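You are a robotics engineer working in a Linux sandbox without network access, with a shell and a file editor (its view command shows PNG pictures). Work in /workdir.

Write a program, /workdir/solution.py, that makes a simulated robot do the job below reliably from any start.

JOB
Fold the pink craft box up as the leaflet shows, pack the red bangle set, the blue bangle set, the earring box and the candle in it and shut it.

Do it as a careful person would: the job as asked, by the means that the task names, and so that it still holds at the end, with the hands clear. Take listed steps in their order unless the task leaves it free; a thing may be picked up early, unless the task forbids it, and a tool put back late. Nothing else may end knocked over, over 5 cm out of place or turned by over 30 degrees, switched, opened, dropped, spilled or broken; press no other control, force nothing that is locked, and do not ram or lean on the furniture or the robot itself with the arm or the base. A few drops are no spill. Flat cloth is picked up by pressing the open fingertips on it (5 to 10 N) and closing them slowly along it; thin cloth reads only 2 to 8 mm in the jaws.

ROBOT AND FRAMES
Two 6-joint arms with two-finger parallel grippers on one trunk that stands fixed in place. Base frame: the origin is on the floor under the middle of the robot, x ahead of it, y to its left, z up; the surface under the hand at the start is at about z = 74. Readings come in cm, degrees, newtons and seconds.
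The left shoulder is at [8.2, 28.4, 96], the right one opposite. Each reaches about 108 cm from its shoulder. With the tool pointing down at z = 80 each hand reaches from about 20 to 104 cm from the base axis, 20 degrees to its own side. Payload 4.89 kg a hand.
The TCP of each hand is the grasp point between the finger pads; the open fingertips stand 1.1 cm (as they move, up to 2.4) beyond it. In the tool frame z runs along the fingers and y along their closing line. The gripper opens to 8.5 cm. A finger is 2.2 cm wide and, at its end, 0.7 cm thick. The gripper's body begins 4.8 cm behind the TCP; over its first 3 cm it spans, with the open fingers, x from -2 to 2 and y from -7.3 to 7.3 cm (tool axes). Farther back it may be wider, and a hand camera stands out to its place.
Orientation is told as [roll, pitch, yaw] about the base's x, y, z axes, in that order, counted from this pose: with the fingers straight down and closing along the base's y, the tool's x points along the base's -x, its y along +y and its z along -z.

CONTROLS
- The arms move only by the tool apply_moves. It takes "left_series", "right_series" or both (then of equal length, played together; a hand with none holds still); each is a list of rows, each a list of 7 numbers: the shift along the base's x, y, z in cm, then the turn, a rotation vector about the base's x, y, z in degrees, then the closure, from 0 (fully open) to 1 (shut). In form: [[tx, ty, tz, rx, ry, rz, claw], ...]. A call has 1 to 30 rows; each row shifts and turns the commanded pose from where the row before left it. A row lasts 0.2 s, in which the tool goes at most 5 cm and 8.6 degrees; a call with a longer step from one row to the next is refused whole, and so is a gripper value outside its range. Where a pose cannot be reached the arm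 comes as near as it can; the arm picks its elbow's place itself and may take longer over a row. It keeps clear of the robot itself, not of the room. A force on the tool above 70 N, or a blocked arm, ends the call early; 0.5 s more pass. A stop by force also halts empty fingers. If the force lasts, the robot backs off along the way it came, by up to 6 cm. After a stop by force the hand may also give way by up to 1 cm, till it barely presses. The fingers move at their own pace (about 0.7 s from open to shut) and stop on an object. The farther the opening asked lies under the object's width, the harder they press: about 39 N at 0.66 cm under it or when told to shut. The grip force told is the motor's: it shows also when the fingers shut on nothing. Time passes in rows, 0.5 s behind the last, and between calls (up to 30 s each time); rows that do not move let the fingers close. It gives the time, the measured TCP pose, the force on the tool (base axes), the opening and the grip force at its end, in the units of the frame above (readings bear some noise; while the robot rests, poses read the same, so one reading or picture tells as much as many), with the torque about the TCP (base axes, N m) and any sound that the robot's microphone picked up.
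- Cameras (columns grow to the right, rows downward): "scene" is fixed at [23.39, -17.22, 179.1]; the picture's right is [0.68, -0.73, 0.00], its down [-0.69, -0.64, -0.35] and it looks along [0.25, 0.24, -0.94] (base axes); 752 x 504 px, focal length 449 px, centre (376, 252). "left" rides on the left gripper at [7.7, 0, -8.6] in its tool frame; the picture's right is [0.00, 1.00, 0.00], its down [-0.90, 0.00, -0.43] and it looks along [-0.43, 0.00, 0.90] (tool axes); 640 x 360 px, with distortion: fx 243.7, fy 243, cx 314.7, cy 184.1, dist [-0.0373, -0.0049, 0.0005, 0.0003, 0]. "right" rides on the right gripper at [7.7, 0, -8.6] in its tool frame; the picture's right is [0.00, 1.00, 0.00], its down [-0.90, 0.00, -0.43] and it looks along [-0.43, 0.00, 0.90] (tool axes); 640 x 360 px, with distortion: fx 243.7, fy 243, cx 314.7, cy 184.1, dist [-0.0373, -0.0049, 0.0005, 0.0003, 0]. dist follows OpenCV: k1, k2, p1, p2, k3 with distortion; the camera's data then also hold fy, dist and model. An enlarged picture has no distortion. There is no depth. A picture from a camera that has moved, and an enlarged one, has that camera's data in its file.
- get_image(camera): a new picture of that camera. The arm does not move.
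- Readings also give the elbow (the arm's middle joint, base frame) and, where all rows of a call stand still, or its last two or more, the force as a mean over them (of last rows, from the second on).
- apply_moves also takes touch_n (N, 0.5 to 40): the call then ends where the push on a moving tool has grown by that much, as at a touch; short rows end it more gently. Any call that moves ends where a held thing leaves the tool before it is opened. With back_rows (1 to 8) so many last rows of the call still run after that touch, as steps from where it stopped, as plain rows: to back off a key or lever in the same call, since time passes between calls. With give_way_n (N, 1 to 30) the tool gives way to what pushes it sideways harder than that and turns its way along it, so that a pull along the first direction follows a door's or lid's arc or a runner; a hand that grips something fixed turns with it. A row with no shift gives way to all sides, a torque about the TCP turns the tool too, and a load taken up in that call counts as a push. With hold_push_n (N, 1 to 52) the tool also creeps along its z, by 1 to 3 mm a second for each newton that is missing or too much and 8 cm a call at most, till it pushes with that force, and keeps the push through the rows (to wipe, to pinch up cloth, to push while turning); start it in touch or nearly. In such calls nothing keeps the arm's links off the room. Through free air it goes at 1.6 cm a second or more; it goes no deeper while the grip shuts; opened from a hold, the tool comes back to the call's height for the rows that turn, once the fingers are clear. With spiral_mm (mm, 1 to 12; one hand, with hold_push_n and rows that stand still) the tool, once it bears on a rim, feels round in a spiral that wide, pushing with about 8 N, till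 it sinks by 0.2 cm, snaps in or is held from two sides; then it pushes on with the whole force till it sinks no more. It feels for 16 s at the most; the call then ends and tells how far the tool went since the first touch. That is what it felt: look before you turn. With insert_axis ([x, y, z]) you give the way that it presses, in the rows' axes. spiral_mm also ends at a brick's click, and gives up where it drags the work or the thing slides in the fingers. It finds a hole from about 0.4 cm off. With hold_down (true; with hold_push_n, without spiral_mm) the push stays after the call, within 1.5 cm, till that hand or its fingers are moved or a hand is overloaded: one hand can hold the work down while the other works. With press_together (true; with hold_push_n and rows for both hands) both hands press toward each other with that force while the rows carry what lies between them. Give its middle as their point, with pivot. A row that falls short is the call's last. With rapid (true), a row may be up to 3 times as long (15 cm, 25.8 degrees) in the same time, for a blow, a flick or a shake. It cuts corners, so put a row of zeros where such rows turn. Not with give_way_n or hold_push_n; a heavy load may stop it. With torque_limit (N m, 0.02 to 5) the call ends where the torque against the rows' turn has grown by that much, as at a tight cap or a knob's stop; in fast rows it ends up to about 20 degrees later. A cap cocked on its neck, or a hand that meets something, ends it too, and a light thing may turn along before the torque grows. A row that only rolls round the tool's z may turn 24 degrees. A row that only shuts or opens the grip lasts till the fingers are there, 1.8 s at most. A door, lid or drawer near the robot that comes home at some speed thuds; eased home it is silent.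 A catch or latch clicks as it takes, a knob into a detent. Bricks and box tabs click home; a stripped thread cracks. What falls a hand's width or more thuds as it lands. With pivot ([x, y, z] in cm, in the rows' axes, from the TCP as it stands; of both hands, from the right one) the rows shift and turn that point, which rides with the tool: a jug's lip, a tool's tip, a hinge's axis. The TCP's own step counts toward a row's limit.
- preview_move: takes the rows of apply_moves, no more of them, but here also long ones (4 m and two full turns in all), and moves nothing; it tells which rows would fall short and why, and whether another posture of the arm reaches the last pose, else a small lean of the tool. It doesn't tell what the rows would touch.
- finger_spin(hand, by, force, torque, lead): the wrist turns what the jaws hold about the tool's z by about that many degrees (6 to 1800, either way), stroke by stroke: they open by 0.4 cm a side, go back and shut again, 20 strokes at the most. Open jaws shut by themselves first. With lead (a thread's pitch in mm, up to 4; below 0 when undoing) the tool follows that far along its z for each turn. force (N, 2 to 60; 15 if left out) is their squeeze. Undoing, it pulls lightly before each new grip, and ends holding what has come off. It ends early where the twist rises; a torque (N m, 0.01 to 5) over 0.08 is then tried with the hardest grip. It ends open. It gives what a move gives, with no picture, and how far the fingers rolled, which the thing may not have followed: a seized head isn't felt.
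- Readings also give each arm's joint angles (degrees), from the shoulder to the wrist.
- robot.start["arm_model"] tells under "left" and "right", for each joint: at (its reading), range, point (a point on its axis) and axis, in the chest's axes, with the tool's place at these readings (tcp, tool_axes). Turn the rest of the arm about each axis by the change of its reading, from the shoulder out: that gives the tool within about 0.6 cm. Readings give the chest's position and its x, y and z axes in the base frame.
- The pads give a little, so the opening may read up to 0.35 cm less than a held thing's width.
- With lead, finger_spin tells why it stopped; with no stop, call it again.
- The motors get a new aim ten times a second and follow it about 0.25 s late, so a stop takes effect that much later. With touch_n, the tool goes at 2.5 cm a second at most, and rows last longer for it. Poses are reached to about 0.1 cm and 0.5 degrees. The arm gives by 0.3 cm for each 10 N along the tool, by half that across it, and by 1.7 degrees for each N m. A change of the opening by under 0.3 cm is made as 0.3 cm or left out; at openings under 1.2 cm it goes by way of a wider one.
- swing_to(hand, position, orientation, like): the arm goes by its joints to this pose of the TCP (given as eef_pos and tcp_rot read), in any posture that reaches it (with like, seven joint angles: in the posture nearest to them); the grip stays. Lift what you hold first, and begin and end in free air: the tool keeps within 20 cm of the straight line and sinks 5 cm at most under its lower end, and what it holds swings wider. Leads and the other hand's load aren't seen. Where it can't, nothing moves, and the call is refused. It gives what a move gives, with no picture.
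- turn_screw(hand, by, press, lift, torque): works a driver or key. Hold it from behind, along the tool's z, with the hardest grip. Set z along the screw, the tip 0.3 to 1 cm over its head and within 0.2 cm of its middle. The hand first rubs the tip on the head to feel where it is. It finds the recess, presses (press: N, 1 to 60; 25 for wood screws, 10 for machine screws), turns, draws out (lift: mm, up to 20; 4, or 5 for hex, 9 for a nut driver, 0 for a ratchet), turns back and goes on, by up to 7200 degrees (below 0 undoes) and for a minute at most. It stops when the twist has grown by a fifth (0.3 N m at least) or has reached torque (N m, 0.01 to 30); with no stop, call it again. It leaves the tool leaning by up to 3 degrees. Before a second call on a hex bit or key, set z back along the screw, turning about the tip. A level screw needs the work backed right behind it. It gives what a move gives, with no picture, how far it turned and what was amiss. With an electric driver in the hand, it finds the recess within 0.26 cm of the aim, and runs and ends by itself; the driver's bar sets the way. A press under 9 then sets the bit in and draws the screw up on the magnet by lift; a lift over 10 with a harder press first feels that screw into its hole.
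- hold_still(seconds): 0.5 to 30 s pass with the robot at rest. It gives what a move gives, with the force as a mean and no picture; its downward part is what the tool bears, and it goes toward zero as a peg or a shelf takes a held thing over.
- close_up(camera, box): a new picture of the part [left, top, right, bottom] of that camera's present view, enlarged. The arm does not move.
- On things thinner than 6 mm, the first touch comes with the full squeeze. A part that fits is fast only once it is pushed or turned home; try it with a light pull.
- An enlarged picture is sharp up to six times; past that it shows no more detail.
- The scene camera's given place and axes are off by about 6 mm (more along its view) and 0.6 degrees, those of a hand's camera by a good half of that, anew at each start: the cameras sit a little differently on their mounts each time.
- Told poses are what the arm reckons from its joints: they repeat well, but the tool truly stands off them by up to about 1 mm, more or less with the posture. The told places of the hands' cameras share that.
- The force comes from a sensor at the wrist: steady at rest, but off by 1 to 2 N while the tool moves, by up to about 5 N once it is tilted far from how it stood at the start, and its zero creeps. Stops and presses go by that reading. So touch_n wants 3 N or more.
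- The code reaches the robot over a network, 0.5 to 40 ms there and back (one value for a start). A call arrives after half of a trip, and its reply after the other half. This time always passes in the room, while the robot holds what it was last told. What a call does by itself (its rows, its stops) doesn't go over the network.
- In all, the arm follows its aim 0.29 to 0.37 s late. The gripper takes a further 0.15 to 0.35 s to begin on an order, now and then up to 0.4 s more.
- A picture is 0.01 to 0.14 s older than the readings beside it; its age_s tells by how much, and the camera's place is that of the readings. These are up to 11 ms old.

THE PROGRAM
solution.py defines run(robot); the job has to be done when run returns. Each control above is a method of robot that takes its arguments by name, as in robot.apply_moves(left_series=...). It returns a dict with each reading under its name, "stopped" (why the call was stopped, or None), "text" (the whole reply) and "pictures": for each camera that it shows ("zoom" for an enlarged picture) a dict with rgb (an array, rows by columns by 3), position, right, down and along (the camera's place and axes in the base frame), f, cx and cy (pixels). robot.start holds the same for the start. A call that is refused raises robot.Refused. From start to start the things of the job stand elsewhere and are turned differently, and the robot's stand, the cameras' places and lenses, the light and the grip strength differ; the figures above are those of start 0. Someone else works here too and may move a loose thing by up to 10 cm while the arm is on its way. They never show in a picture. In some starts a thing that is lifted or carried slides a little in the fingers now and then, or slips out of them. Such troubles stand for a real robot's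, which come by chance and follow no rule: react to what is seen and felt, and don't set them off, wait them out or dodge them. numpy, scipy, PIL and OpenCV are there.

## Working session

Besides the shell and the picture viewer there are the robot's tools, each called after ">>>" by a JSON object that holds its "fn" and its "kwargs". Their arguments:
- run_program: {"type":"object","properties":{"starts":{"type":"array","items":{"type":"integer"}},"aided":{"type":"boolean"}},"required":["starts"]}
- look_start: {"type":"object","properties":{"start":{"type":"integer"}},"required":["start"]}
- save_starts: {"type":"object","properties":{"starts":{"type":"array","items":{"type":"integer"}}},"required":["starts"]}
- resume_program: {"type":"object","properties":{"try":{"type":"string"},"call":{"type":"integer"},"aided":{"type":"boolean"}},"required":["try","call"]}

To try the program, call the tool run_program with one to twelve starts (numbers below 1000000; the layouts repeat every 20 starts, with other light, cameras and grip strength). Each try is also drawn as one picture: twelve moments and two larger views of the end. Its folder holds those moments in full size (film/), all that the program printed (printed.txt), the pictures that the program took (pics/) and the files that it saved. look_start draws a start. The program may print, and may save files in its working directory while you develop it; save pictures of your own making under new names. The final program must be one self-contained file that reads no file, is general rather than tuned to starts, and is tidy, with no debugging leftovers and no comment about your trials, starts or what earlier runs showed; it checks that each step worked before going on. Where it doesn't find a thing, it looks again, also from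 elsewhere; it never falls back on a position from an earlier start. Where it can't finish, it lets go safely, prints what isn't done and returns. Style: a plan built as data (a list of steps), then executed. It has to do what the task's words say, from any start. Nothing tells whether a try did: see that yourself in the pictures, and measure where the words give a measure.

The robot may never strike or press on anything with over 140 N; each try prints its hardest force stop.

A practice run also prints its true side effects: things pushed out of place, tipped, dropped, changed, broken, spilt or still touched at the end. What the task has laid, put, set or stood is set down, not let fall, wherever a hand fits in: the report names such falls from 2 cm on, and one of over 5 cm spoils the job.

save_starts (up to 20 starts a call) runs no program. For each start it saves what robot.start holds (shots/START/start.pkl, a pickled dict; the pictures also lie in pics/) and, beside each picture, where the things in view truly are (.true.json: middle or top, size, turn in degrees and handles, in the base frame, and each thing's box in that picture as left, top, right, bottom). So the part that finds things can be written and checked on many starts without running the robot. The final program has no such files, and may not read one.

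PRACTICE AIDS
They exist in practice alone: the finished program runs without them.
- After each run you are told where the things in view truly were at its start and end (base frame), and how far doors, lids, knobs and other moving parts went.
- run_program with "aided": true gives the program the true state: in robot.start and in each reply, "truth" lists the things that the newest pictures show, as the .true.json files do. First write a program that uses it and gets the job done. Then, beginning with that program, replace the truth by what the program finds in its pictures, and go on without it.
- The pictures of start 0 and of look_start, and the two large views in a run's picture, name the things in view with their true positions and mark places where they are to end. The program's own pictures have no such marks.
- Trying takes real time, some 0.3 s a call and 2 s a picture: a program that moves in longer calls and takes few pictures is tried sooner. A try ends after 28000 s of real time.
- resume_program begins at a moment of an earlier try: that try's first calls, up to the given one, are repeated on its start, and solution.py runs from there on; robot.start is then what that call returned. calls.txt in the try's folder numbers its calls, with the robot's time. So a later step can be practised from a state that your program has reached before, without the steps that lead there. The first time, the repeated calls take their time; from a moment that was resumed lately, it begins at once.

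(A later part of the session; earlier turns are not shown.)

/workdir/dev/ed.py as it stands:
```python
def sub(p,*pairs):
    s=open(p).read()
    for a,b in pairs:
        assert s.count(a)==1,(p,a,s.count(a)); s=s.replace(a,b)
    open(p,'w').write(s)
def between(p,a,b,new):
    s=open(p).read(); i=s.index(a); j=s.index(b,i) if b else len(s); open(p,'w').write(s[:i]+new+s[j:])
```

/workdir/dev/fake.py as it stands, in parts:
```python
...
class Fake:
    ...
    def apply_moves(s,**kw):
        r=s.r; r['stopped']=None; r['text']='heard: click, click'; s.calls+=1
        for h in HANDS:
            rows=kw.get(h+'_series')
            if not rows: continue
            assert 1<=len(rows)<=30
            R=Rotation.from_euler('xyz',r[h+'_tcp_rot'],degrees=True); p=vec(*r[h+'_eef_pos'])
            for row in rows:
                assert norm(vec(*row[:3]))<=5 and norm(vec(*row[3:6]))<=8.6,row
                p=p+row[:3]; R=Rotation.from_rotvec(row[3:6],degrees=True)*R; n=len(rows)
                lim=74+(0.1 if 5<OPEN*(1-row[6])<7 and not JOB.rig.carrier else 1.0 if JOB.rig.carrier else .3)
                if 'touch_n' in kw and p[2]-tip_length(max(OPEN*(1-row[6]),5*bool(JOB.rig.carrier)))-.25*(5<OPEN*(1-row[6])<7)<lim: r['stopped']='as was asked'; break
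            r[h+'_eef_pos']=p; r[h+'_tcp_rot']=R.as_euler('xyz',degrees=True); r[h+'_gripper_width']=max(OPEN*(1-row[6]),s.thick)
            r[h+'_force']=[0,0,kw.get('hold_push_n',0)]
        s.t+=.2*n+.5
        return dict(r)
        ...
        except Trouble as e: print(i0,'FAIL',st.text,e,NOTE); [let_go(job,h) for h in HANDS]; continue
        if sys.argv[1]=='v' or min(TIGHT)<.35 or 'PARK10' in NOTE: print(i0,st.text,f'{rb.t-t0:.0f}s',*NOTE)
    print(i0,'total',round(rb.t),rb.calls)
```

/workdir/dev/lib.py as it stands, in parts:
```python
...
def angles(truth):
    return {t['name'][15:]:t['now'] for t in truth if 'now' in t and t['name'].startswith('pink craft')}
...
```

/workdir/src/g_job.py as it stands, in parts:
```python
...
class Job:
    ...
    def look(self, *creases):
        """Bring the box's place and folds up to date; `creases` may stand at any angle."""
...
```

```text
truly, parts that move: pink craft box left lid wing turns from 90 (shut) to 0 (open) degrees: 0 at the start, 0 to 172 on the way, 94.3 at the end; pink craft box right front ear turns from 90 (shut) to 0 (open) degrees: -0 at the start, -10.2 to 127.4 on the way, 89.6 at the end; pink craft box right side turns from 90 (shut) to 0 (open) degrees: 0 at the start, 0 to 139.6 on the way, 89.3 at the end; pink craft box left back ear turns from 90 (shut) to 0 (open) degrees: 0 at the start, -10.5 to 154.3 on the way, 86.8 at the end; pink craft box left side turns from 90 (shut) to 0 (open) degrees: 0 at the start, 0 to 139.7 on the way, 88.9 at the end; pink craft box back wall turns from 90 (shut) to 0 (open) degrees: -0 at the start, -0.7 to 90.6 on the way, 35.2 at the end; pink craft box left front ear turns from 90 (shut) to 0 (open) degrees: -0 at the start, -10.5 to 125.2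 on the way, 89.6 at the end; pink craft box front wall turns from 90 (shut) to 0 (open) degrees: -0 at the start, -0.1 to 90.7 on the way, 89.5 at the end
 *step.arguments):
       ~~~~~~~^^^^^^^^^^^^^^^^^^^^^^^^^^^^^^^^^^^^^^^^^^^^^^
  File "solution.py", line 1729, in attempt
    action(job, *arguments)
    ~~~~~~^^^^^^^^^^^^^^^^^
  File "solution.py", line 1830, in action
    try: step.action(job,*a)
         ~~~~~~~~~~~^^^^^^^^
  File "solution.py", line 1420, in set_upright
    move_box(job)
    ~~~~~~~~^^^^^
  File "solution.py", line 1213, in move_box
    job.look(*["floor"] * (job.box.angles["back wall"] > 20))
              ~~~~~~~~~~^~~~~~~~~~~~~~~~~~~~~~~~~~~~~~~~~~~~
TypeError: can't multiply sequence by non-int of type 'numpy.bool'

start 52: the program ran to its end; ended at 432 s after 240 calls; force stops 0; side effects: none; picture: runs/060_start52/film.png
truly, at the start (base frame, cm): pink craft box middle [42.3, -1.2, 74.1], turned -83.0 degrees; bangle set middle [36.8, 20.6, 74.9], turned -83.0 degrees; pink craft box inside top [42.4, -1.2, 74.3], turned -83.0 degrees; bangle set middle [44.8, -21.1, 74.9], turned 2.0 degrees; earring box middle [61.6, 22.7, 74.9], turned 50.0 degrees; candle middle [52.2, -26.2, 74.9], turned -102.0 degrees; pink craft box left back ear middle [50.3, 10.2, 74.1], turned to 0.0 degrees (shut 90.0, open 0.0); pink craft box left lid wing middle [59.6, 10.3, 74.1], turned to 0.0 degrees (shut 90.0, open 0.0); pearl coil middle [55.6, -38.4, 74.5], turned 170.0 degrees; pink craft box left side middle [41.0, 9.1, 74.1], turned to 0.0 degrees (shut 90.0, open 0.0); pink craft box right lid wing middle [61.9, -8.3, 74.1], turned to 0.0 degrees (shut 90.0, open 0.0); pearl coil middle [55.6, -45.0, 74.5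], turned -80.0 degrees; pink craft box back wall middle [51.6, -0.1, 74.1], turned to -0.0 degrees (shut 90.0, open 0.0); craft box leaflet middle [84.9, 0.0, 87.3], turned -90.0 degrees; pink craft box lid middle [60.4, 1.0, 74.1], turned to 0.0 degrees (shut 90.0, open 0.0); pearl coil middle [49.0, -38.4, 74.5], turned 40.0 degrees
truly, at the end (base frame, cm): pink craft box middle [39.2, -1.8, 74.1], turned -81.0 degrees; bangle set middle [36.8, 20.6, 74.9], turned -83.0 degrees; pink craft box inside top [39.4, -1.8, 74.3], turned -81.0 degrees; bangle set middle [44.8, -21.1, 74.9], turned 2.0 degrees; earring box middle [61.6, 22.7, 74.9], turned 50.0 degrees; candle middle [52.2, -26.2, 74.9], turned -102.0 degrees; pink craft box right side middle [40.4, -9.8, 76.4], turned to 89.9 degrees (shut 90.0, open 0.0); pink craft box lid flap middle [60.5, 1.4, 86.3], turned to 58.2 degrees (shut 90.0, open 0.0); pink craft box wall top middle [32.5, -2.8, 78.6], turned to 91.7 degrees (shut 90.0, open 0.0); pink craft box inner wall middle [32.8, -2.7, 76.4], turned to 87.4 degrees (shut 90.0, open 0.0); pink craft box front wall middle [32.1, -2.8, 76.4], turned to 89.4 degrees (shut 90.0, open 0.0); pink craft box right back ear middle [47.0, -6.3, 76.4], turned to 86.2 degrees (shut 90.0, open 0.0); pink craft box lid middle [55.3, 0.6, 80.6], turned to -0.1 degrees (shut 90.0, open 0.0); pink craft box left lid wing middle [53.4, 8.0, 82.2], turned to 94.1 degrees (shut 90.0, open 0.0); pink craft box right lid wing middle [55.7, -7.0, 82.2], turned to 94.1 degrees (shut 90.0, open 0.0); pink craft box left front ear middle [31.7, 2.5, 76.4], turned to 89.6 degrees (shut 90.0, open 0.0)
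truly, parts that move: pink craft box left back ear turns from 90 (shut) to 0 (open) degrees: 0 at the start, -11 to 153.9 on the way, 86.7 at the end; pink craft box left lid wing turns from 90 (shut) to 0 (open) degrees: 0 at the start, 0 to 172 on the way, 94.1 at the end; pink craft box left side turns from 90 (shut) to 0 (open) degrees: 0 at the start, 0 to 140 on the way, 89.5 at the end; pink craft box right lid wing turns from 90 (shut) to 0 (open) degrees: 0 at the start, 0 to 172 on the way, 94.1 at the end; pink craft box back wall turns from 90 (shut) to 0 (open) degrees: -0 at the start, -0.7 to 90.6 on the way, 35.6 at the end; pink craft box lid turns from 90 (shut) to 0 (open) degrees: 0 at the start, -0.3 to 4.2 on the way, -0.1 at the end; pink craft box left front ear turns from 90 (shut) to 0 (open) degrees: -0 at the start, -11.1 to 127.6 on the way, 89.6 at the end; pink craft box right back ear turns from 90 (shut) to 0 (open) degrees: 0 at the start, -9.7 to 153.4 on the way, 86.2 at the end
 *step.arguments):
       ~~~~~~~^^^^^^^^^^^^^^^^^^^^^^^^^^^^^^^^^^^^^^^^^^^^^^
  File "solution.py", line 1729, in attempt
    action(job, *arguments)
    ~~~~~~^^^^^^^^^^^^^^^^^
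  File "solution.py", line 1830, in action
    try: step.action(job,*a)
         ~~~~~~~~~~~^^^^^^^^
  File "solution.py", line 1420, in set_upright
    move_box(job)
    ~~~~~~~~^^^^^
  File "solution.py", line 1213, in move_box
    job.look(*["floor"] * (job.box.angles["back wall"] > 20))
              ~~~~~~~~~~^~~~~~~~~~~~~~~~~~~~~~~~~~~~~~~~~~~~
TypeError: can't multiply sequence by non-int of type 'numpy.bool'

start 53: the program ran to its end; ended at 440 s after 238 calls; force stops 0; side effects: none; picture: runs/060_start53/film.png
truly, at the start (base frame, cm): pink craft box middle [45.0, -3.9, 74.1], turned -106.0 degrees; bangle set middle [43.2, 19.2, 74.9], turned 11.0 degrees; pink craft box inside top [45.2, -3.9, 74.3], turned -106.0 degrees; bangle set middle [53.9, -27.3, 74.9], turned 81.0 degrees; earring box middle [52.4, 16.2, 74.9], turned 41.0 degrees; candle middle [36.0, -28.7, 74.9], turned 152.0 degrees; pink craft box left back ear middle [56.8, 3.6, 74.1], turned to 0.0 degrees (shut 90.0, open 0.0); pink craft box left side middle [47.8, 6.2, 74.1], turned to 0.0 degrees (shut 90.0, open 0.0); pink craft box right lid wing middle [60.4, -17.9, 74.1], turned to 0.0 degrees (shut 90.0, open 0.0); pink craft box left front ear middle [38.5, 8.7, 74.1], turned to -0.0 degrees (shut 90.0, open 0.0); pink craft box left lid wing middle [65.4, 0.2, 74.1], turned to 0.0 degrees (shut 90.0, open 0.0); pearl coil middle [55.6, -38.4, 74.5], turned 170.0 degrees; pink craft box back wall middle [54.1, -6.4, 74.1], turned to -0.0 degrees (shut 90.0, open 0.0); pink craft box right back ear middle [51.2, -16.4, 74.1], turned to 0.0 degrees (shut 90.0, open 0.0); pearl coil middle [49.0, -38.4, 74.5], turned 40.0 degrees; pink craft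 box lid middle [62.7, -8.8, 74.1], turned to 0.0 degrees (shut 90.0, open 0.0)
truly, at the end (base frame, cm): pink craft box middle [41.5, -2.6, 74.1], turned -105.0 degrees; bangle set middle [43.2, 19.2, 74.9], turned 11.0 degrees; pink craft box inside top [41.7, -2.6, 74.3], turned -105.0 degrees; bangle set middle [53.9, -27.3, 74.9], turned 81.0 degrees; earring box middle [52.4, 16.2, 74.9], turned 41.0 degrees; candle middle [36.0, -28.7, 74.9], turned 152.0 degrees; pink craft box left side middle [43.7, 5.3, 76.4], turned to 89.7 degrees (shut 90.0, open 0.0); pink craft box lid flap middle [62.3, -8.3, 86.2], turned to 58.9 degrees (shut 90.0, open 0.0); pink craft box wall top middle [34.9, -0.8, 78.6], turned to 91.9 degrees (shut 90.0, open 0.0); pink craft box inner wall middle [35.3, -0.9, 76.4], turned to 87.2 degrees (shut 90.0, open 0.0); pink craft box front wall middle [34.6, -0.7, 76.4], turned to 89.4 degrees (shut 90.0, open 0.0); pink craft box left back ear middle [49.7, 1.0, 76.4], turned to 86.1 degrees (shut 90.0, open 0.0); pink craft box lid middle [57.2, -6.9, 80.6], turned to -0.1 degrees (shut 90.0, open 0.0); pink craft box left lid wing middle [58.5, 0.6, 82.1], turned to 94.3 degrees (shut 90.0, open 0.0); pink craft box right lid wing middle [54.5, -14.0, 82.1], turned to 94.3 degrees (shut 90.0, open 0.0); pink craft box back wall middle [50.2, -5.0, 75.5], turned to 35.3 degrees (shut 90.0, open 0.0)
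truly, parts that move: pink craft box left back ear turns from 90 (shut) to 0 (open) degrees: 0 at the start, -9.1 to 151.6 on the way, 86.1 at the end; pink craft box left side turns from 90 (shut) to 0 (open) degrees: 0 at the start, 0 to 139.1 on the way, 89.7 at the end; pink craft box right lid wing turns from 90 (shut) to 0 (open) degrees: 0 at the start, 0 to 172 on the way, 94.3 at the end; pink craft box left front ear turns from 90 (shut) to 0 (open) degrees: -0 at the start, -9.2 to 126.5 on the way, 89.6 at the end; pink craft box left lid wing turns from 90 (shut) to 0 (open) degrees: 0 at the start, 0 to 172 on the way, 94.3 at the end; pink craft box back wall turns from 90 (shut) to 0 (open) degrees: -0 at the start, -0.5 to 90.6 on the way, 35.3 at the end; pink craft box right back ear turns from 90 (shut) to 0 (open) degrees: 0 at the start, -10.1 to 153.8 on the way, 86.9 at the end; pink craft box lid turns from 90 (shut) to 0 (open) degrees: 0 at the start, -0.2 to 3.9 on the way, -0.1 at the end
 *step.arguments):
       ~~~~~~~^^^^^^^^^^^^^^^^^^^^^^^^^^^^^^^^^^^^^^^^^^^^^^
  File "solution.py", line 1729, in attempt
    action(job, *arguments)
    ~~~~~~^^^^^^^^^^^^^^^^^
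  File "solution.py", line 1830, in action
    try: step.action(job,*a)
         ~~~~~~~~~~~^^^^^^^^
  File "solution.py", line 1420, in set_upright
    move_box(job)
    ~~~~~~~~^^^^^
  File "solution.py", line 1213, in move_box
    job.look(*["floor"] * (job.box.angles["back wall"] > 20))
              ~~~~~~~~~~^~~~~~~~~~~~~~~~~~~~~~~~~~~~~~~~~~~~
TypeError: can't multiply sequence by non-int of type 'numpy.bool'

start 55: the program ran to its end; ended at 457 s after 242 calls; force stops 0; side effects: none; picture: runs/060_start55/film.png
truly, at the start (base frame, cm): pink craft box middle [49.8, 5.3, 74.1], turned -88.0 degrees; bangle set middle [55.4, 24.5, 74.9], turned 65.0 degrees; pink craft box inside top [50.0, 5.3, 74.3], turned -88.0 degrees; bangle set middle [58.6, -15.5, 74.9], turned 103.0 degrees; earring box middle [34.5, 22.5, 74.9], turned -76.0 degrees; candle middle [37.0, -16.7, 74.9], turned 38.0 degrees; pink craft box right back ear middle [59.5, -4.8, 74.1], turned to 0.0 degrees (shut 90.0, open 0.0); pink craft box right side middle [50.2, -5.1, 74.1], turned to 0.0 degrees (shut 90.0, open 0.0); pink craft box left back ear middle [58.9, 16.0, 74.1], turned to 0.0 degrees (shut 90.0, open 0.0); pink craft box left lid wing middle [68.1, 15.3, 74.1], turned to 0.0 degrees (shut 90.0, open 0.0); pearl coil middle [60.6, -38.4, 74.5], turned 170.0 degrees; pink craft box right lid wing middle [68.7, -3.5, 74.1], turned to 0.0 degrees (shut 90.0, open 0.0); pearl coil middle [54.0, -38.4, 74.5], turned 40.0 degrees; pearl coil middle [47.4, -38.4, 74.5], turned 110.0 degrees; pink craft box left side middle [49.5, 15.7, 74.1], turned to 0.0 degrees (shut 90.0, open 0.0); pink craft box right front ear middle [40.5, -5.4, 74.1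], turned to -0.0 degrees (shut 90.0, open 0.0)
truly, at the end (base frame, cm): pink craft box middle [46.6, 5.0, 74.1], turned -88.0 degrees; bangle set middle [55.4, 24.5, 74.9], turned 65.0 degrees; pink craft box inside top [46.8, 5.0, 74.3], turned -88.0 degrees; bangle set middle [58.6, -15.5, 74.9], turned 103.0 degrees; earring box middle [34.5, 22.5, 74.9], turned -76.0 degrees; candle middle [37.0, -16.7, 74.9], turned 38.0 degrees; pink craft box left side middle [46.3, 13.1, 76.4], turned to 89.6 degrees (shut 90.0, open 0.0); pink craft box wall top middle [39.7, 4.7, 78.7], turned to 88.0 degrees (shut 90.0, open 0.0); pink craft box front wall middle [39.4, 4.7, 76.4], turned to 89.3 degrees (shut 90.0, open 0.0); pink craft box left back ear middle [53.3, 10.9, 76.4], turned to 87.1 degrees (shut 90.0, open 0.0); pink craft box back wall middle [55.6, 5.3, 75.5], turned to 35.7 degrees (shut 90.0, open 0.0); pink craft box left lid wing middle [61.8, 13.1, 82.2], turned to 94.2 degrees (shut 90.0, open 0.0); pink craft box right side middle [46.9, -3.2, 76.4], turned to 89.0 degrees (shut 90.0, open 0.0); pink craft box right back ear middle [53.8, -0.4, 76.4], turned to 86.6 degrees (shut 90.0, open 0.0); pink craft box lid middle [62.8, 5.6, 80.7], turned to -0.1 degrees (shut 90.0, open 0.0); pearl coil middle [40.8, -38.4, 74.5], turned -50.0 degrees
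truly, parts that move: pink craft box right back ear turns from 90 (shut) to 0 (open) degrees: 0 at the start, -10.4 to 154 on the way, 86.6 at the end; pink craft box right side turns from 90 (shut) to 0 (open) degrees: 0 at the start, 0 to 139.7 on the way, 89 at the end; pink craft box left back ear turns from 90 (shut) to 0 (open) degrees: 0 at the start, -11 to 155.1 on the way, 87.1 at the end; pink craft box left lid wing turns from 90 (shut) to 0 (open) degrees: 0 at the start, 0 to 172 on the way, 94.2 at the end; pink craft box right lid wing turns from 90 (shut) to 0 (open) degrees: 0 at the start, 0 to 172 on the way, 94.6 at the end; pink craft box left side turns from 90 (shut) to 0 (open) degrees: 0 at the start, 0 to 139.9 on the way, 89.6 at the end; pink craft box right front ear turns from 90 (shut) to 0 (open) degrees: -0 at the start, -10.4 to 127 on the way, 89.6 at the end; pink craft box left front ear turns from 90 (shut) to 0 (open) degrees: -0 at the start, -11 to 125.9 on the way, 89.6 at the end
 *step.arguments):
       ~~~~~~~^^^^^^^^^^^^^^^^^^^^^^^^^^^^^^^^^^^^^^^^^^^^^^
  File "solution.py", line 1729, in attempt
    action(job, *arguments)
    ~~~~~~^^^^^^^^^^^^^^^^^
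  File "solution.py", line 1830, in action
    try: step.action(job,*a)
         ~~~~~~~~~~~^^^^^^^^
  File "solution.py", line 1420, in set_upright
    move_box(job)
    ~~~~~~~~^^^^^
  File "solution.py", line 1213, in move_box
    job.look(*["floor"] * (job.box.angles["back wall"] > 20))
              ~~~~~~~~~~^~~~~~~~~~~~~~~~~~~~~~~~~~~~~~~~~~~~
TypeError: can't multiply sequence by non-int of type 'numpy.bool'

start 57: the program ran to its end; ended at 443 s after 250 calls; force stops 0; side effects: none; picture: runs/060_start57/film.png
truly, at the start (base frame, cm): pink craft box middle [37.4, -8.1, 74.1], turned -110.0 degrees; bangle set middle [31.6, 13.9, 74.9], turned -52.0 degrees; pink craft box inside top [37.6, -8.2, 74.3], turned -110.0 degrees; bangle set middle [36.2, -28.9, 74.9], turned 6.0 degrees; earring box middle [50.7, 11.0, 74.9], turned -63.0 degrees; candle middle [50.7, -39.5, 74.9], turned -81.0 degrees; pearl coil middle [50.6, -48.4, 74.5], turned 170.0 degrees; pearl coil middle [50.6, -55.0, 74.5], turned -80.0 degrees; pearl coil middle [44.0, -48.4, 74.5], turned 40.0 degrees; pearl coil middle [44.0, -55.0, 74.5], turned -150.0 degrees; pink craft box left back ear middle [49.8, -1.5, 74.1], turned to 0.0 degrees (shut 90.0, open 0.0); pink craft box left lid wing middle [58.1, -5.6, 74.1], turned to 0.0 degrees (shut 90.0, open 0.0); pearl coil middle [37.4, -48.4, 74.5], turned 110.0 degrees; pink craft box right lid wing middle [51.7, -23.3, 74.1], turned to 0.0 degrees (shut 90.0, open 0.0); craft box leaflet middle [80.0, -9.8, 87.3], turned -90.0 degrees; pearl coil middle [37.4, -55.0, 74.5], turned 5.0 degrees
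truly, at the end (base frame, cm): pink craft box middle [34.6, -6.6, 74.1], turned -110.0 degrees; bangle set middle [31.6, 13.9, 74.9], turned -52.0 degrees; pink craft box inside top [34.7, -6.6, 74.3], turned -110.0 degrees; bangle set middle [36.2, -28.9, 74.9], turned 6.0 degrees; earring box middle [50.7, 11.0, 74.9], turned -63.0 degrees; candle middle [50.7, -39.5, 74.9], turned -81.0 degrees; pink craft box lid flap middle [54.9, -14.0, 86.1], turned to 58.1 degrees (shut 90.0, open 0.0); pink craft box left side middle [37.4, 1.1, 76.4], turned to 90.9 degrees (shut 90.0, open 0.0); pink craft box wall top middle [28.1, -4.2, 78.7], turned to 84.0 degrees (shut 90.0, open 0.0); pink craft box inner wall middle [28.5, -4.3, 76.5], turned to 95.0 degrees (shut 90.0, open 0.0); pink craft box front wall middle [27.8, -4.1, 76.4], turned to 89.4 degrees (shut 90.0, open 0.0); pink craft box left back ear middle [43.0, -3.7, 76.4], turned to 87.7 degrees (shut 90.0, open 0.0); pink craft box lid middle [49.9, -12.2, 80.5], turned to -0.1 degrees (shut 90.0, open 0.0); pink craft box right lid wing middle [46.6, -19.0, 82.1], turned to 94.3 degrees (shut 90.0, open 0.0); pink craft box left lid wing middle [51.8, -4.8, 82.1], turned to 94.2 degrees (shut 90.0, open 0.0); pink craft box right front ear middle [26.3, -9.1, 76.3], turned to 89.6 degrees (shut 90.0, open 0.0)
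truly, parts that move: pink craft box left back ear turns from 90 (shut) to 0 (open) degrees: 0 at the start, -8 to 155.6 on the way, 87.7 at the end; pink craft box left lid wing turns from 90 (shut) to 0 (open) degrees: 0 at the start, 0 to 172 on the way, 94.2 at the end; pink craft box right lid wing turns from 90 (shut) to 0 (open) degrees: 0 at the start, 0 to 172 on the way, 94.3 at the end; pink craft box left front ear turns from 90 (shut) to 0 (open) degrees: -0 at the start, -8.1 to 127.5 on the way, 89.6 at the end; pink craft box right back ear turns from 90 (shut) to 0 (open) degrees: 0 at the start, -8.8 to 153.3 on the way, 87 at the end; pink craft box right side turns from 90 (shut) to 0 (open) degrees: 0 at the start, 0 to 138.9 on the way, 91.1 at the end; pink craft box back wall turns from 90 (shut) to 0 (open) degrees: -0 at the start, -0.9 to 90.6 on the way, 34.8 at the end; pink craft box left side turns from 90 (shut) to 0 (open) degrees: 0 at the start, 0 to 138.6 on the way, 90.9 at the end
 *step.arguments):
       ~~~~~~~^^^^^^^^^^^^^^^^^^^^^^^^^^^^^^^^^^^^^^^^^^^^^^
  File "solution.py", line 1729, in attempt
    action(job, *arguments)
    ~~~~~~^^^^^^^^^^^^^^^^^
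  File "solution.py", line 1830, in action
    try: step.action(job,*a)
         ~~~~~~~~~~~^^^^^^^^
  File "solution.py", line 1420, in set_upright
    move_box(job)
    ~~~~~~~~^^^^^
  File "solution.py", line 1213, in move_box
    job.look(*["floor"] * (job.box.angles["back wall"] > 20))
              ~~~~~~~~~~^~~~~~~~~~~~~~~~~~~~~~~~~~~~~~~~~~~~
TypeError: can't multiply sequence by non-int of type 'numpy.bool'
```

```bash
cd /workdir && python - <<'E'
exec(open('dev/ed.py').read())
sub('src/h_fold.py',('''job.look(*["floor"] * (job.box.angles["back wall"] > 20))''','''job.look(*(["floor"] if job.box.angles["back wall"] > 20 else []))'''))
E
for r in runs/060_start45 runs/060_start47; do echo == $r; awk '/STEP 7/{f=1} /STEP 8/{f=0} f' $r/log.txt | grep -v ' gift' | cut -c1-170 | head -42; done
```

```text
== runs/060_start45
[117 227s] STEP 7 roll the inner wall over and lock it real 401
[117 227s]  plan r [-16.78  -3.28  12.16 -15.   -10.    90.     5.2 ] l [  7.05   0.    10.54   8.     0.   180.     8.52] 0.1s
[118 230s]    mv r 4 [-16.7   -3.3   12.15] F [-0.38  0.42 -0.3 ] w 5.24 0.0
[119 233s]    mv l 14 [ 7.01 -0.01 10.5 ] F [-0.76  0.65 -0.7 ] w 8.51 0.0
[122 233s]  look [] [50.46 -9.18  3.22] err [ 0.01 -0.04  0.21] fw=43/42 wt=7/4 iw=25/30 ls=73/73 lfe=85 lbe=89/88 rs=72/72 rfe=85/83 rbe=88/87
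[123 236s]    mv l 6 [7.09 0.01 5.91] F [0.15 0.89 3.2 ] w 8.57 0.8
[124 237s]    mv l 6 [ 7.11 -0.02  4.31] F [-0.44  1.13  6.5 ] w 8.76 1.5
[125 239s]    mv l 6 [ 7.17 -0.12  4.1 ] F [-0.54  1.13 16.  ] w 8.8 1.5
[126 241s]    mv r 4 [-16.82  -3.25   7.58] F [0.43 0.48 0.2 ] w 5.24 0.0
[127 244s]    mv r 11 [-7.82 -3.19  6.91] F [-2.5   0.04  1.2 ] w 5.24 0.2
[128 247s]    mv r 8 [-6.31 -3.37  5.82] F [-0.24  1.02  2.9 ] w 3.72 0.7
[129 249s] STOP stopped in row 8 (right hand): the held thing left the tool; the commanded pose is now the measured one
[129 249s]    mv r 10 [-6.08 -3.41  4.52] F [0.03 0.6  1.1 ] w 2.28 4.2
[130 251s] STOP stopped in row 4 (right hand): the held thing left the tool; the commanded pose is now the measured one
[130 251s]    mv r 4 [-6.1  -3.38  4.27] F [2.82 0.34 0.9 ] w 2.36 4.8
[131 252s]    mv r 1 [-6.13 -3.38  4.27] F [6.46 0.84 0.4 ] w 2.32 5.2
[132 254s]    mv r 7 [-6.65 -3.36  4.6 ] F [-0.05  2.61  3.7 ] w 1.52 26.0
[133 256s]    mv r 7 [-7.01 -3.4   4.43] F [-2.2   0.12  3.  ] w 0.91 42.6
[134 258s]    mv l 4 [7.05 0.01 9.83] F [ 0.14  0.69 -0.3 ] w 8.51 0.0
[135 262s]    mv l 18 [-6.72  6.73 10.21] F [-0.49  0.23  0.1 ] w 0.0 31.5
[136 264s]    mv l 3 [-6.51  6.75  8.14] F [-0.09  0.21  0.4 ] w 0.0 31.5
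[137 266s]    mv l 6 [-6.11  6.71  6.95] F [ 3.7  3.4 32.9] w 0.0 30.7
[138 267s]    mv l 6 [-6.1   6.72  6.94] F [ 1.17  3.04 45.4 ] w 0.0 31.2
[139 269s]    mv r 5 [-6.99 -3.47  4.39] F [-3.16 -4.53 11.  ] w 0.91 42.6
[140 271s]    mv r 5 [-6.98 -3.47  4.37] F [-5.89 -5.08 21.5 ] w 0.91 43.0
[141 272s]    mv r 5 [-6.98 -3.46  4.31] F [-8.62 -5.52 32.8 ] w 0.91 42.7
[142 274s]    mv r 5 [-6.98 -3.46  4.28] F [-10.46  -2.62  40.7 ] w 0.97 42.2
[143 276s]    mv l 2 [-6.57  6.76  7.87] F [-0.5  -0.07 -0.4 ] w 0.0 31.2
[144 279s]    mv r 3 [-6.86 -3.5   4.33] F [-0.09  0.11 -0.2 ] w 1.56 2.1
[145 283s]    mv r 7 [-6.98 -3.41  4.45] F [ 0.11  0.19 -0.6 ] w 0.91 33.0
[146 284s]    mv l 4 [-6.51  6.66  8.03] F [-0.11 -0.19  0.4 ] w 0.0 31.3
[147 286s] STOP stopped in row 6 (left hand): the force on the tool passed its limit at 70 N (the readings are from after the 
[147 286s]    mv l 6 [-6.11  6.77  7.02] F [-1.08  0.36  2.5 ] w 0.36 2.2
[147 286s] TROUBLE stopped in row 6 (left hand): the force on the tool passed its limit at 70 N (the readings are from after the stop)
[148 288s]    mv l 3 [-6.11  6.72  7.  ] F [1.43 2.32 2.1 ] w 1.44 0.1
[149 289s]    mv l 2 [-6.15  6.73 11.16] F [-0.49  0.23 -0.6 ] w 1.41 0.0
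[150 291s]    mv r 3 [-7.05 -3.37  4.36] F [0.23 0.49 0.6 ] w 1.96 0.9
[151 292s]    mv r 3 [-7.1  -3.41 11.31] F [ 0.01  0.2  -1.1 ] w 1.96 1.2
[155 292s]  look ['fw', 'ls', 'rs'] [50.46 -9.18  3.22] err  fw=90/89 wt=70/51 iw=110/107 ls=73/87 lfe=85/90 lbe=89/85 rs=72/87 rfe=85/90 rbe=88/84
[155 292s] STEP 7 roll the inner wall over and lock it real 537
[155 292s]  plan r [-15.37  -3.28  12.16 -15.   -10.    90.     5.2 ] l [  7.05   0.    10.54   8.     0.   180.     8.52] 0.2s
[156 298s]    mv r 4 [-15.39  -3.29  12.16] F [-0.59  0.13 -0.5 ] w 5.17 0.1
== runs/060_start47
[130 235s] STEP 7 roll the inner wall over and lock it real 433
[130 235s]  plan r [-16.67  -3.28  12.16 -15.   -10.    90.     5.2 ] l [  7.05   0.    10.54   8.     0.   180.     8.52] 0.2s
[131 239s]    mv r 11 [  1.85 -43.32  22.01] F [ 0.08  0.5  -0.4 ] w 0.0 24.2
[132 243s]    mv l 14 [ 7.09 -0.02 10.54] F [-0.58 -0.52 -0.7 ] w 8.47 0.0
[133 246s]    mv r 12 [-16.72  -3.32  12.19] F [ 0.38  0.71 -0.3 ] w 5.17 0.0
[136 246s]  look [] [41.62 10.59 -1.9 ] err [ 0.05 -0.03 -0.23] fw=44/43 wt=7/5 iw=25/29 ls=73/73 lfe=83 lbe=87/86 rs=73/73 rfe=85/84 rbe=88/88
[137 248s]    mv l 6 [7.   0.02 5.81] F [ 0.43 -0.99  3.8 ] w 8.57 0.8
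[138 250s]    mv l 6 [ 7.06 -0.04  4.44] F [ 0.33 -0.79  5.1 ] w 8.8 0.7
[139 252s]    mv l 6 [ 7.12 -0.03  4.24] F [-0.49 -0.32 17.4 ] w 8.8 0.1
[140 253s]    mv r 4 [-16.69  -3.23   7.67] F [0.47 0.92 0.1 ] w 5.17 0.1
[141 256s]    mv r 11 [-7.83 -3.16  7.01] F [-1.85  1.44  0.5 ] w 5.21 0.0
[142 259s]    mv r 8 [-6.34 -3.36  5.89] F [0.28 0.61 2.7 ] w 3.76 0.3
[143 262s] STOP stopped in row 9 (right hand): the held thing left the tool; the commanded pose is now the measured one
[143 262s]    mv r 10 [-6.06 -3.45  4.5 ] F [1.53 2.15 1.4 ] w 2.28 3.1
[144 263s]    mv r 3 [-6.1  -3.44  4.49] F [ 5.26 -1.73  4.7 ] w 2.28 3.5
[145 265s]    mv r 7 [-6.54 -3.38  4.58] F [4.06 1.24 3.  ] w 1.63 20.0
[146 268s]    mv r 7 [-6.91 -3.39  4.49] F [0.49 3.32 2.2 ] w 1.01 24.8
[147 270s]    mv l 4 [ 6.95  0.   10.9 ] F [-0.09 -0.4  -1.2 ] w 8.47 0.1
[148 274s]    mv l 14 [-6.56  6.7  10.29] F [ 0.35 -1.59 -1.4 ] w 0.0 24.1
[149 275s]    mv l 3 [-6.59  6.78  8.04] F [-0.16 -1.31 -1.1 ] w 0.0 23.6
[150 277s]    mv l 6 [-6.52  6.81  7.5 ] F [-7.73  0.74 44.2 ] w 0.0 24.6
[151 278s]    mv r 5 [-6.87 -3.45  4.31] F [1.09 0.34 8.8 ] w 0.91 18.7
[152 280s]    mv r 5 [-6.87 -3.44  4.28] F [-0.44 -1.82 16.1 ] w 0.91 18.7
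[153 282s] STOP stopped in row 5 (left hand): the force on the tool passed its limit at 70 N (the readings are from after the 
[153 282s] TEXT heard: click, click
[153 282s]    mv r 5 [-6.87 -3.41  3.83] F [0.97 1.03 1.4 ] w 0.97 29.2
[153 282s] TROUBLE stopped in row 5 (left hand): the force on the tool passed its limit at 70 N (the readings are from after the stop)
[154 284s]    mv l 3 [-6.37  6.82  7.37] F [-0.47 -0.82 -0.5 ] w 1.6 0.1
[155 285s]    mv l 2 [-6.4   6.82 11.09] F [-0.06 -1.3  -1.6 ] w 1.6 0.1
[156 286s]    mv r 3 [-6.84 -3.39  3.85] F [-0.03  0.9   0.5 ] w 1.92 0.1
[157 288s]    mv r 3 [-6.83 -3.41 11.34] F [ 0.58  0.72 -0.3 ] w 1.92 0.0
[160 288s]  look ['fw', 'ls', 'rs'] [41.69 10.64 -1.9 ] err [-0.09 -0.01 -0.15] fw=88/89 wt=76/92 iw=116/87 ls=91/91 lfe=82/90 lbe=83/82 rs=91/91 rfe=82/90 rbe=85/83
[162 288s] STEP 7 roll the inner wall over and lock it real 529
[165 288s]  look ['fw'] [41.66 10.64 -1.91] err [-0.06 -0.   -0.15] fw=89/89 wt=90/92 iw=90/87 ls=92/91 lfe=90/90 lbe=83/82 rs=91/91 rfe=90/90 rbe=84/83
```

```bash
cd /workdir && awk '/STEP 7/{f=1} /STEP 8/{f=0} f' runs/060_start45/log.txt | grep -v ' gift' | cut -c1-190 | tail -n +42; for r in runs/060_*; do echo $r $(awk '/STEP 7/{f=1} /STEP 8/{f=0} f' $r/log.txt | grep -E 'mv . [0-9]+ \[-6.*4[0-9]\.[0-9] *\] w 0.0 ' | head -1 | cut -c1-100); done
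```

```text
[156 298s]    mv r 4 [-15.39  -3.29  12.16] F [-0.59  0.13 -0.5 ] w 5.17 0.1
[157 302s]    mv l 14 [ 6.95 -0.01 10.59] F [-0.57  0.63 -0.3 ] w 8.51 0.0
[161 302s]  look [] [50.46 -9.18  3.22] err [-3.92 -0.16 -2.69] fw=90/52 wt=70/36 iw=110/72 ls=73 lfe=85/84 lbe=89/85 rs=72 rfe=85/84 rbe=88/84
[161 302s] TROUBLE the box is not seen where it should be
[162 304s]    mv l 2 [ 6.96 -0.   13.59] F [-0.55  0.83 -0.4 ] w 8.51 0.0
[163 306s]    mv r 2 [-15.35  -3.27  15.15] F [-0.07  0.6  -0.2 ] w 5.17 0.1
[166 306s]  look ['fw', 'ls', 'rs'] [46.72 -9.53  0.59] err [-0.16 -0.02 -0.02] fw=51/52 wt=49/36 iw=44/72 ls=77/78 lfe=85/84 lbe=88/85 rs=78 rfe=82/84 rbe=87/84
[168 306s] STEP 7 roll the inner wall over and lock it real 560
[168 306s]  plan r [-15.37  -3.28  12.16 -15.   -10.    90.     5.2 ] l [  7.05   0.    10.54   8.     0.   180.     8.52] 0.1s
[169 309s]    mv r 3 [-15.36  -3.32  12.2 ] F [-0.7  -0.39  0.3 ] w 5.17 0.1
[170 310s]    mv l 3 [ 7.07 -0.01 10.56] F [-0.19  0.9  -0.2 ] w 8.51 0.1
[173 310s]  look [] [46.51 -9.49  0.5 ] err [ 0.07 -0.06  0.14] fw=54/52 wt=48/36 iw=44/72 ls=78/78 lfe=85 lbe=86/85 rs=78/78 rfe=82/84 rbe=85/84
[174 312s]    mv l 6 [7.03 0.02 5.83] F [0.2 0.4 1.9] w 8.51 0.1
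[175 314s]    mv l 6 [7.04 0.   4.53] F [-0.39  0.7   9.3 ] w 8.8 3.8
[176 316s]    mv l 6 [ 7.14 -0.07  4.21] F [-0.09  0.8  14.6 ] w 8.8 2.1
[177 318s]    mv r 4 [-15.5   -3.25   6.73] F [-0.39  0.8  -0.7 ] w 5.17 0.0
[178 320s]    mv r 10 [-7.8  -3.18  6.88] F [-0.69  0.91 -0.6 ] w 5.17 0.2
[179 323s]    mv r 8 [-6.46 -3.29  5.71] F [-0.99  0.71  0.2 ] w 3.72 0.3
[180 326s]    mv r 10 [-6.33 -3.38  4.28] F [ 1.8   0.18 -0.5 ] w 2.07 0.8
[181 328s]    mv r 7 [-6.56 -3.36  4.58] F [6.21 0.85 2.5 ] w 1.08 25.9
[182 330s]    mv r 7 [-6.84 -3.33  4.3 ] F [ 5.31  0.85 -3.  ] w 0.91 32.8
[183 331s] STOP stopped in row 3 (left hand): the held thing left the tool; the commanded pose is now the measured one
[183 331s]    mv l 4 [6.97 0.06 6.97] F [ 0.21  1.   -0.5 ] w 8.51 0.1
[184 332s]    mv l 3 [ 7.06 -0.02 13.31] F [-0.8   0.51 -0.2 ] w 8.51 0.2
[185 336s]    mv l 14 [-6.69  6.75 10.16] F [ 0.5  0.2 -0.2] w 0.0 33.4
[186 337s]    mv l 3 [-6.58  6.75  8.02] F [0.  0.3 0.3] w 0.0 33.3
[187 339s]    mv l 6 [-6.18  6.73  6.92] F [ 3.42  2.67 31.2 ] w 0.0 33.7
[188 341s]    mv l 6 [-6.17  6.73  6.89] F [ 1.13  3.69 47.2 ] w 0.0 33.6
[189 343s]    mv r 5 [-7.09 -3.41  4.1 ] F [-3.61 -1.67  4.  ] w 0.91 32.7
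[190 345s]    mv r 5 [-7.08 -3.41  4.08] F [-6.32 -2.74 14.8 ] w 0.97 33.4
[191 346s]    mv r 5 [-7.07 -3.41  4.06] F [-8.23 -3.83 23.9 ] w 0.97 33.3
[192 348s]    mv r 5 [-7.09 -3.39  4.04] F [-10.54  -4.11  35.  ] w 0.97 33.1
[193 350s]    mv l 2 [-6.58  6.69  7.9 ] F [-0.6   0.41  0.  ] w 0.0 33.8
[194 352s]    mv r 3 [-6.96 -3.36  4.07] F [ 0.3  0.1 -1. ] w 1.44 2.3
[195 355s]    mv r 7 [-6.96 -3.37  4.31] F [ 0.5  0.4 -0.8] w 0.91 33.4
[196 356s]    mv l 4 [-6.54  6.76  8.07] F [-0.6   0.41  0.8 ] w 0.0 34.0
[197 358s]    mv l 6 [-6.2   6.75  6.97] F [ 3.22  2.27 32.3 ] w 0.0 34.1
[198 360s]    mv l 6 [-6.19  6.73  6.94] F [ 1.83  3.28 44.5 ] w 0.0 34.2
[199 362s]    mv r 5 [-7.1  -3.43  4.04] F [-2.74 -5.08  0.6 ] w 0.91 33.6
[200 363s]    mv r 5 [-7.1  -3.42  4.01] F [-4.75 -5.16  9.7 ] w 0.97 33.9
[201 365s] TEXT heard: click, click
[201 365s]    mv r 5 [-7.05 -3.42  3.83] F [-6.05 -5.85 19.8 ] w 0.97 34.6
[202 366s]    mv l 2 [-6.59  6.76  7.79] F [-0.39  0.7  -0.5 ] w 0.0 33.6
[203 367s]    mv l 2 [-6.66  6.78 11.76] F [-0.1  0.4 -0.8] w 0.0 33.5
[204 370s]    mv r 3 [-6.99 -3.31  3.83] F [-0.3  0.2 -0.4] w 2.53 0.1
[205 371s]    mv r 4 [-6.94 -3.4  11.15] F [ 0.3 -0.2 -0.8] w 2.53 0.0
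[208 371s]  look ['fw'] [46.43 -9.37  0.96] err [-0.11 -0.07  0.13] fw=89/89 wt=90/81 iw=90/98 ls=89/89 lfe=90/90 lbe=85/84 rs=89/89 rfe=90/90 rbe=84/83
runs/060_start41 [140 271s] mv l 6 [-6.49 6.73 7.26] F [ 1.47 8.79 40.7 ] w 0.0 17.6
runs/060_start43 [149 261s] mv r 6 [-6.49 -6.98 7.55] F [-4.46 -5.68 45.3 ] w 0.0 33.9
runs/060_start45 [138 267s] mv l 6 [-6.1 6.72 6.94] F [ 1.17 3.04 45.4 ] w 0.0 31.2
runs/060_start47 [150 277s] mv l 6 [-6.52 6.81 7.5 ] F [-7.73 0.74 44.2 ] w 0.0 24.6
runs/060_start49 [134 253s] mv l 6 [-6.54 6.72 7.51] F [-3.29 4.58 43.3 ] w 0.0 23.3
runs/060_start51 [138 260s] mv l 6 [-6.45 6.73 7.21] F [ 1.02 5.25 41.1 ] w 0.0 15.9
runs/060_start52 [134 249s] mv l 6 [-6.52 6.7 7.51] F [-5.29 2.87 44.6 ] w 0.0 28.3
runs/060_start53 [134 261s] mv r 6 [-6.46 -6.79 7.48] F [-2.78 -5.65 43.7 ] w 0.0 24.2
runs/060_start54 [135 250s] mv r 6 [-6.62 7.3 7.08] F [ 4.25 -9.42 44.6 ] w 0.0 22.7
runs/060_start55 [139 275s] mv r 6 [-6.45 -6.78 7.29] F [-6.73 -3.68 44.2 ] w 0.0 17.0
runs/060_start57 [147 267s] mv r 6 [-6.55 -6.73 7.52] F [-8.41 -4.94 44.4 ] w 0.0 35.2
runs/060_start58
```

```bash
cd /workdir && export OMP_NUM_THREADS=1 OPENBLAS_NUM_THREADS=1 MALLOC_MMAP_THRESHOLD_=1000000000 MALLOC_TRIM_THRESHOLD_=1000000000; python dev/fake.py v | grep JOIN | sed 's/roll.*JOIN//' | cut -c1-100; grep -n -E '^ *(13[4-9]|14[0-7]) ' runs/060_start45/calls.txt | cut -c1-250; ls runs/060_start45/pics | sed -n 40,70p | tr '\n' ' '
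```

```text
134:134 257.9 s apply_moves
135:135 262.3 s apply_moves
136:136 263.6 s apply_moves
137:137 265.5 s apply_moves
138:138 267.4 s apply_moves
139:139 269.1 s apply_moves
140:140 270.8 s apply_moves
141:141 272.5 s apply_moves
142:142 274.2 s apply_moves
143:143 276.2 s apply_moves
144:144 278.8 s apply_moves
145:145 282.6 s apply_moves
146:146 284.3 s apply_moves
147:147 286.1 s apply_moves
055_right.png 056_zoom.json 056_zoom.png 071_left.json 071_left.png 072_right.json 072_right.png 073_zoom.json 073_zoom.png 077_left.json 077_left.png 078_right.json 078_right.png 079_zoom.json 079_zoom.png 095_left.json 095_left.png 096_right.json 096_right.png 097_zoom.json 097_zoom.png 101_left.json 101_left.png 102_right.json 102_right.png 103_zoom.json 103_zoom.png 119_left.json 119_left.png 120_right.json 120_right.png 
```

```bash
cd /workdir && export OMP_NUM_THREADS=1 OPENBLAS_NUM_THREADS=1 MALLOC_MMAP_THRESHOLD_=1000000000 MALLOC_TRIM_THRESHOLD_=1000000000; python dev/fake.py v 5 | cut -c1-200 | head -30; ls runs/060_start45/film
```

```text
5 fold the right side up 30s r [  0.  -10.7   0.   -4.5   0. ] l [ 0.  4.  0. 30.  0.] cl [9.  9.  9.  5.8 9. ] ap 3.0 1.8s
5 fold the left side up 31s l [ 0.  10.7  0.   4.5  0. ] r [ -0.  -4.  -0. -30.  90.] cl [9.  9.  9.  6.6 2.2] ap 4.3 0.2s
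5 make room at the front 0s
5 fold the left ears in 32s l [-10.8  11.5   0.   11.7   0. ] r [ -0.   -3.8  -0.  -20.   90. ] cl [9.  9.  9.  7.3 3.1] ap 3.5 0.2s
5 fold the right ears in 37s r [-10.8 -11.5   0.  -11.7   0. ] l [  0.    3.8   0.   20.  -90. ] cl [9.  9.  9.  8.5 3.1] ap 3.5 0.6s
5 raise the front wall 34s r [-14.6   0.   -4.5   0.   90. ] l [  7.3   0.7  32.9  19.  -90. ] cl [9.  9.  9.  8.4 2.9] ap 2.8 1.2s
5 roll the inner wall over and lock it 0s
5 make room at the back 10s r [ 0.  -8.2  0.   0.   0. ] cl [9.  9.  9.  9.  4.6] ap 99.0 0.0s
5 fold the back wall 22s r [-5.5  0.  -5.   0.  90. ] l [ 20.    1.   26.9  26.9 -90. ] cl [9.  9.  8.2 5.4 3.7] ap 3.3 0.3s
5 fold the right wing 33s r [19.5 -9.4  0.  -4.5  0. ] l [ 19.5   4.2   0.   30.  -90. ] cl [9.  9.  5.9 3.8 4.3] ap 3.4 0.6s
5 fold the left wing 34s l [19.5  9.4  0.   4.5  0. ] r [ 18.7  -3.8 -21.2 -21.2  90. ] cl [9.  9.  8.6 3.3 2.8] ap 3.3 0.3s
5 fold the flap 29s r [26.7  0.   4.5  0.  90. ] l [ 12.4   0.  -30.    0.  -90. ] cl [5.4 9.  2.1 9.  1.6] ap 3.0 0.4s
5 set the box on its floor 15s r [ 6.3 -8.2 21.   0.   0. ] cl [9.  9.  9.  9.  2.2] ap 99.0 0.0s PARK0
5 pack the red bangle set 19s l [ -9.6  20.8   0.    0.  -30. ] cl [9.  9.  9.  9.  7.9] ap 99.0 0.4s l [-2.6  3.2  0.   0.   0. ] cl [9.  9.  9.  9.  1.8] ap 99.0 0.0s PARK0
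5 pack the blue bangle set 19s r [  9.6 -23.1   0.    0.    0. ] cl [9.  9.  5.  7.6 8.3] ap 99.0 0.4s r [ 3.3 -3.2  0.   0.   0. ] cl [9.  9.  9.  6.2 2.2] ap 99.0 0.0s PARK0
5 pack the earring box 21s l [ 21.8  20.2   0.    0.  -38. ] cl [9.  9.  0.5 9.  6.2] ap 99.0 0.0s l [3.8 3.5 0.  0.  0. ] cl [9.  9.  9.  4.4 1.8] ap 99.0 0.0s PARK0
5 pack the candle 19s r [ -1.6 -23.5   0.    0.    0. ] cl [9.  9.  9.  9.  8.6] ap 99.0 0.2s r [-3.1 -3.6  0.   0.   0. ] cl [9.  9.  9.  4.4 1.6] ap 99.0 0.0s PARK0
5 see that the red bangle set is still in 1s r [0. 0. 0. 0. 0.] cl [9. 9. 9. 9. 9.] ap 99.0 0.0s
5 see that the blue bangle set is still in 0s r [0. 0. 0. 0. 0.] cl [9. 9. 9. 9. 9.] ap 99.0 0.0s
5 see that the earring box is still in 0s r [0. 0. 0. 0. 0.] cl [9. 9. 9. 9. 9.] ap 99.0 0.0s
5 see that the candle is still in 0s r [0. 0. 0. 0. 0.] cl [9. 9. 9. 9. 9.] ap 99.0 0.0s
5 shut the lid 40s r [24.3  0.  15.   0.  90. ] l [ -9.9   0.  -20.    0.    0. ] cl [9.  7.3 9.  2.7 0.7] ap 3.5 0.0s
5 take the hands away 5s PARK0 PARK0
5 total 435 168
00_0s.png
01_19s.png
02_46s.png
03_78s.png
04_105s.png
05_141s.png
06_177s.png
07_222s.png
08_279s.png
09_356s.png
10_441s.png
11_527s.png
```

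```bash
cd /workdir && python - <<'E'
exec(open('dev/ed.py').read())
sub('dev/fake.py',("r['text']='heard: click, click'","r['text']='heard: click, click'*(kw.get('hold_push_n',0)>40)"))
E
export OMP_NUM_THREADS=1 OPENBLAS_NUM_THREADS=1 MALLOC_MMAP_THRESHOLD_=1000000000 MALLOC_TRIM_THRESHOLD_=1000000000; sed -i "s/if sys.argv\[1\]=='v' or/if 'v' in sys.argv[1] or/" dev/fake.py; python dev/fake.py vJ | grep -E 'JOIN|FAIL' | sed 's/roll the inner wall over and lock it//' | cut -c1-200
```

```text
0  32s r [-16.7  -3.3 -15.  -10.   90. ] l [  7.   0.   8.   0. 180.] cl [7.4 2.9 9.  8.3 2. ] ap 3.7 0.2s JOIN l [  6.7   0.   18.  -90. ] ap 4.3
1  35s r [-16.7  -3.3 -15.  -10.   90. ] l [  7.   0.   8.   0. 180.] cl [6.9 9.  9.  9.  2. ] ap 3.7 0.1s JOIN l [  6.7   0.   18.  -90. ] ap 4.3
2  30s l [-16.7   3.3 -15.   10.  -90. ] r [  7.   0.   8.   0. 180.] cl [7.3 9.  9.  9.  2. ] ap 3.7 0.1s JOIN r [ -6.7   0.  -18.   90. ] ap 4.3
3  33s l [-16.7   4.  -15.    0.  -90. ] r [  7.1   0.   13.    0.  180. ] cl [1.2 2.4 9.  9.  2.1] ap 3.0 0.2s JOIN r [ -7.   0. -25.  90.] ap 3.9
4  35s r [-16.7  -3.3 -15.  -10.   90. ] l [  7.   0.   8.   0. 180.] cl [9. 9. 9. 9. 2.] ap 3.7 0.1s JOIN l [  6.7   0.   18.  -90. ] ap 4.3
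5  32s r [-16.7  -3.3 -15.  -10.   90. ] l [  7.   0.   8.   0. 180.] cl [3.7 8.1 9.  9.  2. ] ap 3.7 0.1s JOIN l [  6.7   0.   18.  -90. ] ap 4.3
6  30s r [-16.7  -3.3 -15.  -10.   90. ] l [  7.   0.   8.   0. 180.] cl [3.1 6.7 9.  9.  2. ] ap 3.7 0.1s JOIN l [  6.7   0.   18.  -90. ] ap 4.3
7  36s r [-16.7  -3.3 -15.  -10.   90. ] l [  7.   0.   8.   0. 180.] cl [0.2 0.9 9.  9.  2. ] ap 3.1 0.2s PARK0 JOIN l [  6.7   0.   18.  -90. ] ap 4.3
8  35s l [-16.7   3.3 -15.   10.  -90. ] r [  7.   0.   8.   0. 180.] cl [3.8 8.5 9.  9.  2. ] ap 3.7 0.1s PARK0 JOIN r [ -6.7   0.  -18.   90. ] ap 4.3
9  32s r [-16.7  -3.3 -15.  -10.   90. ] l [  7.   0.   8.   0. 180.] cl [4.5 6.3 9.  9.  2. ] ap 3.7 0.1s JOIN l [  6.7   0.   18.  -90. ] ap 4.3
10  31s r [-16.7  -4.  -15.    0.   90. ] l [  7.1   0.   13.    0.  180. ] cl [2.6 3.  9.  9.  2.1] ap 3.0 0.1s JOIN l [  7.   0.  25. -90.] ap 3.9
11  30s r [-16.7  -3.3 -15.  -10.   90. ] l [  7.   0.   8.   0. 180.] cl [0.9 7.9 9.  9.  2. ] ap 3.7 0.2s JOIN l [  6.7   0.   18.  -90. ] ap 4.3
12  32s r [-16.7  -3.3 -15.  -10.   90. ] l [  7.   0.   8.   0. 180.] cl [6.1 2.3 9.  9.  2. ] ap 3.7 0.1s JOIN l [  6.7   0.   18.  -90. ] ap 4.3
13  32s l [-16.7   3.3 -15.   10.  -90. ] r [  7.   0.   8.   0. 180.] cl [6.9 5.6 9.  9.  2. ] ap 3.7 0.1s JOIN r [ -6.7   0.  -18.   90. ] ap 4.3
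14  43s l [  0.  -10.2   0.  -11.7   0. ] cl [9.  9.  9.  9.  4.6] ap 99.0 0.0s SLIDE 2.5  l [-16.7   3.3 -15.   10.  -90. ] r [  7.   0.   8.   0. 180.] cl [0.5 9.  9.  3.7 2. ] ap 3.7 0.1s JOIN r [ 
15  35s l [-16.7   3.3 -15.   10.  -90. ] r [  7.   0.   8.   0. 180.] cl [3.5 7.7 9.  9.  2. ] ap 3.7 0.1s PARK0 JOIN r [ -6.7   0.  -18.   90. ] ap 4.3
16  31s l [-16.7   4.  -15.    0.  -90. ] r [  7.1   0.   13.    0.  180. ] cl [0.9 8.8 9.  9.  2.1] ap 3.0 0.1s JOIN r [ -7.   0. -25.  90.] ap 3.9
17  32s l [-16.7   3.3 -15.   10.  -90. ] r [  7.   0.   8.   0. 180.] cl [6.8 2.6 9.  9.  2. ] ap 3.7 0.1s JOIN r [ -6.7   0.  -18.   90. ] ap 4.3
18  33s l [-16.7  -3.3 -15.  -10.   90. ] r [  7.2   0.   18.    0.  180. ] cl [5.  0.5 9.  9.  2. ] ap 2.1 0.1s JOIN r [  7.1  16.   27.7 180. ] ap 3.4
19  30s r [-16.7  -3.3 -15.  -10.   90. ] l [  7.   0.   8.   0. 180.] cl [9. 9. 9. 9. 2.] ap 3.7 0.1s JOIN l [  6.7   0.   18.  -90. ] ap 4.3
```

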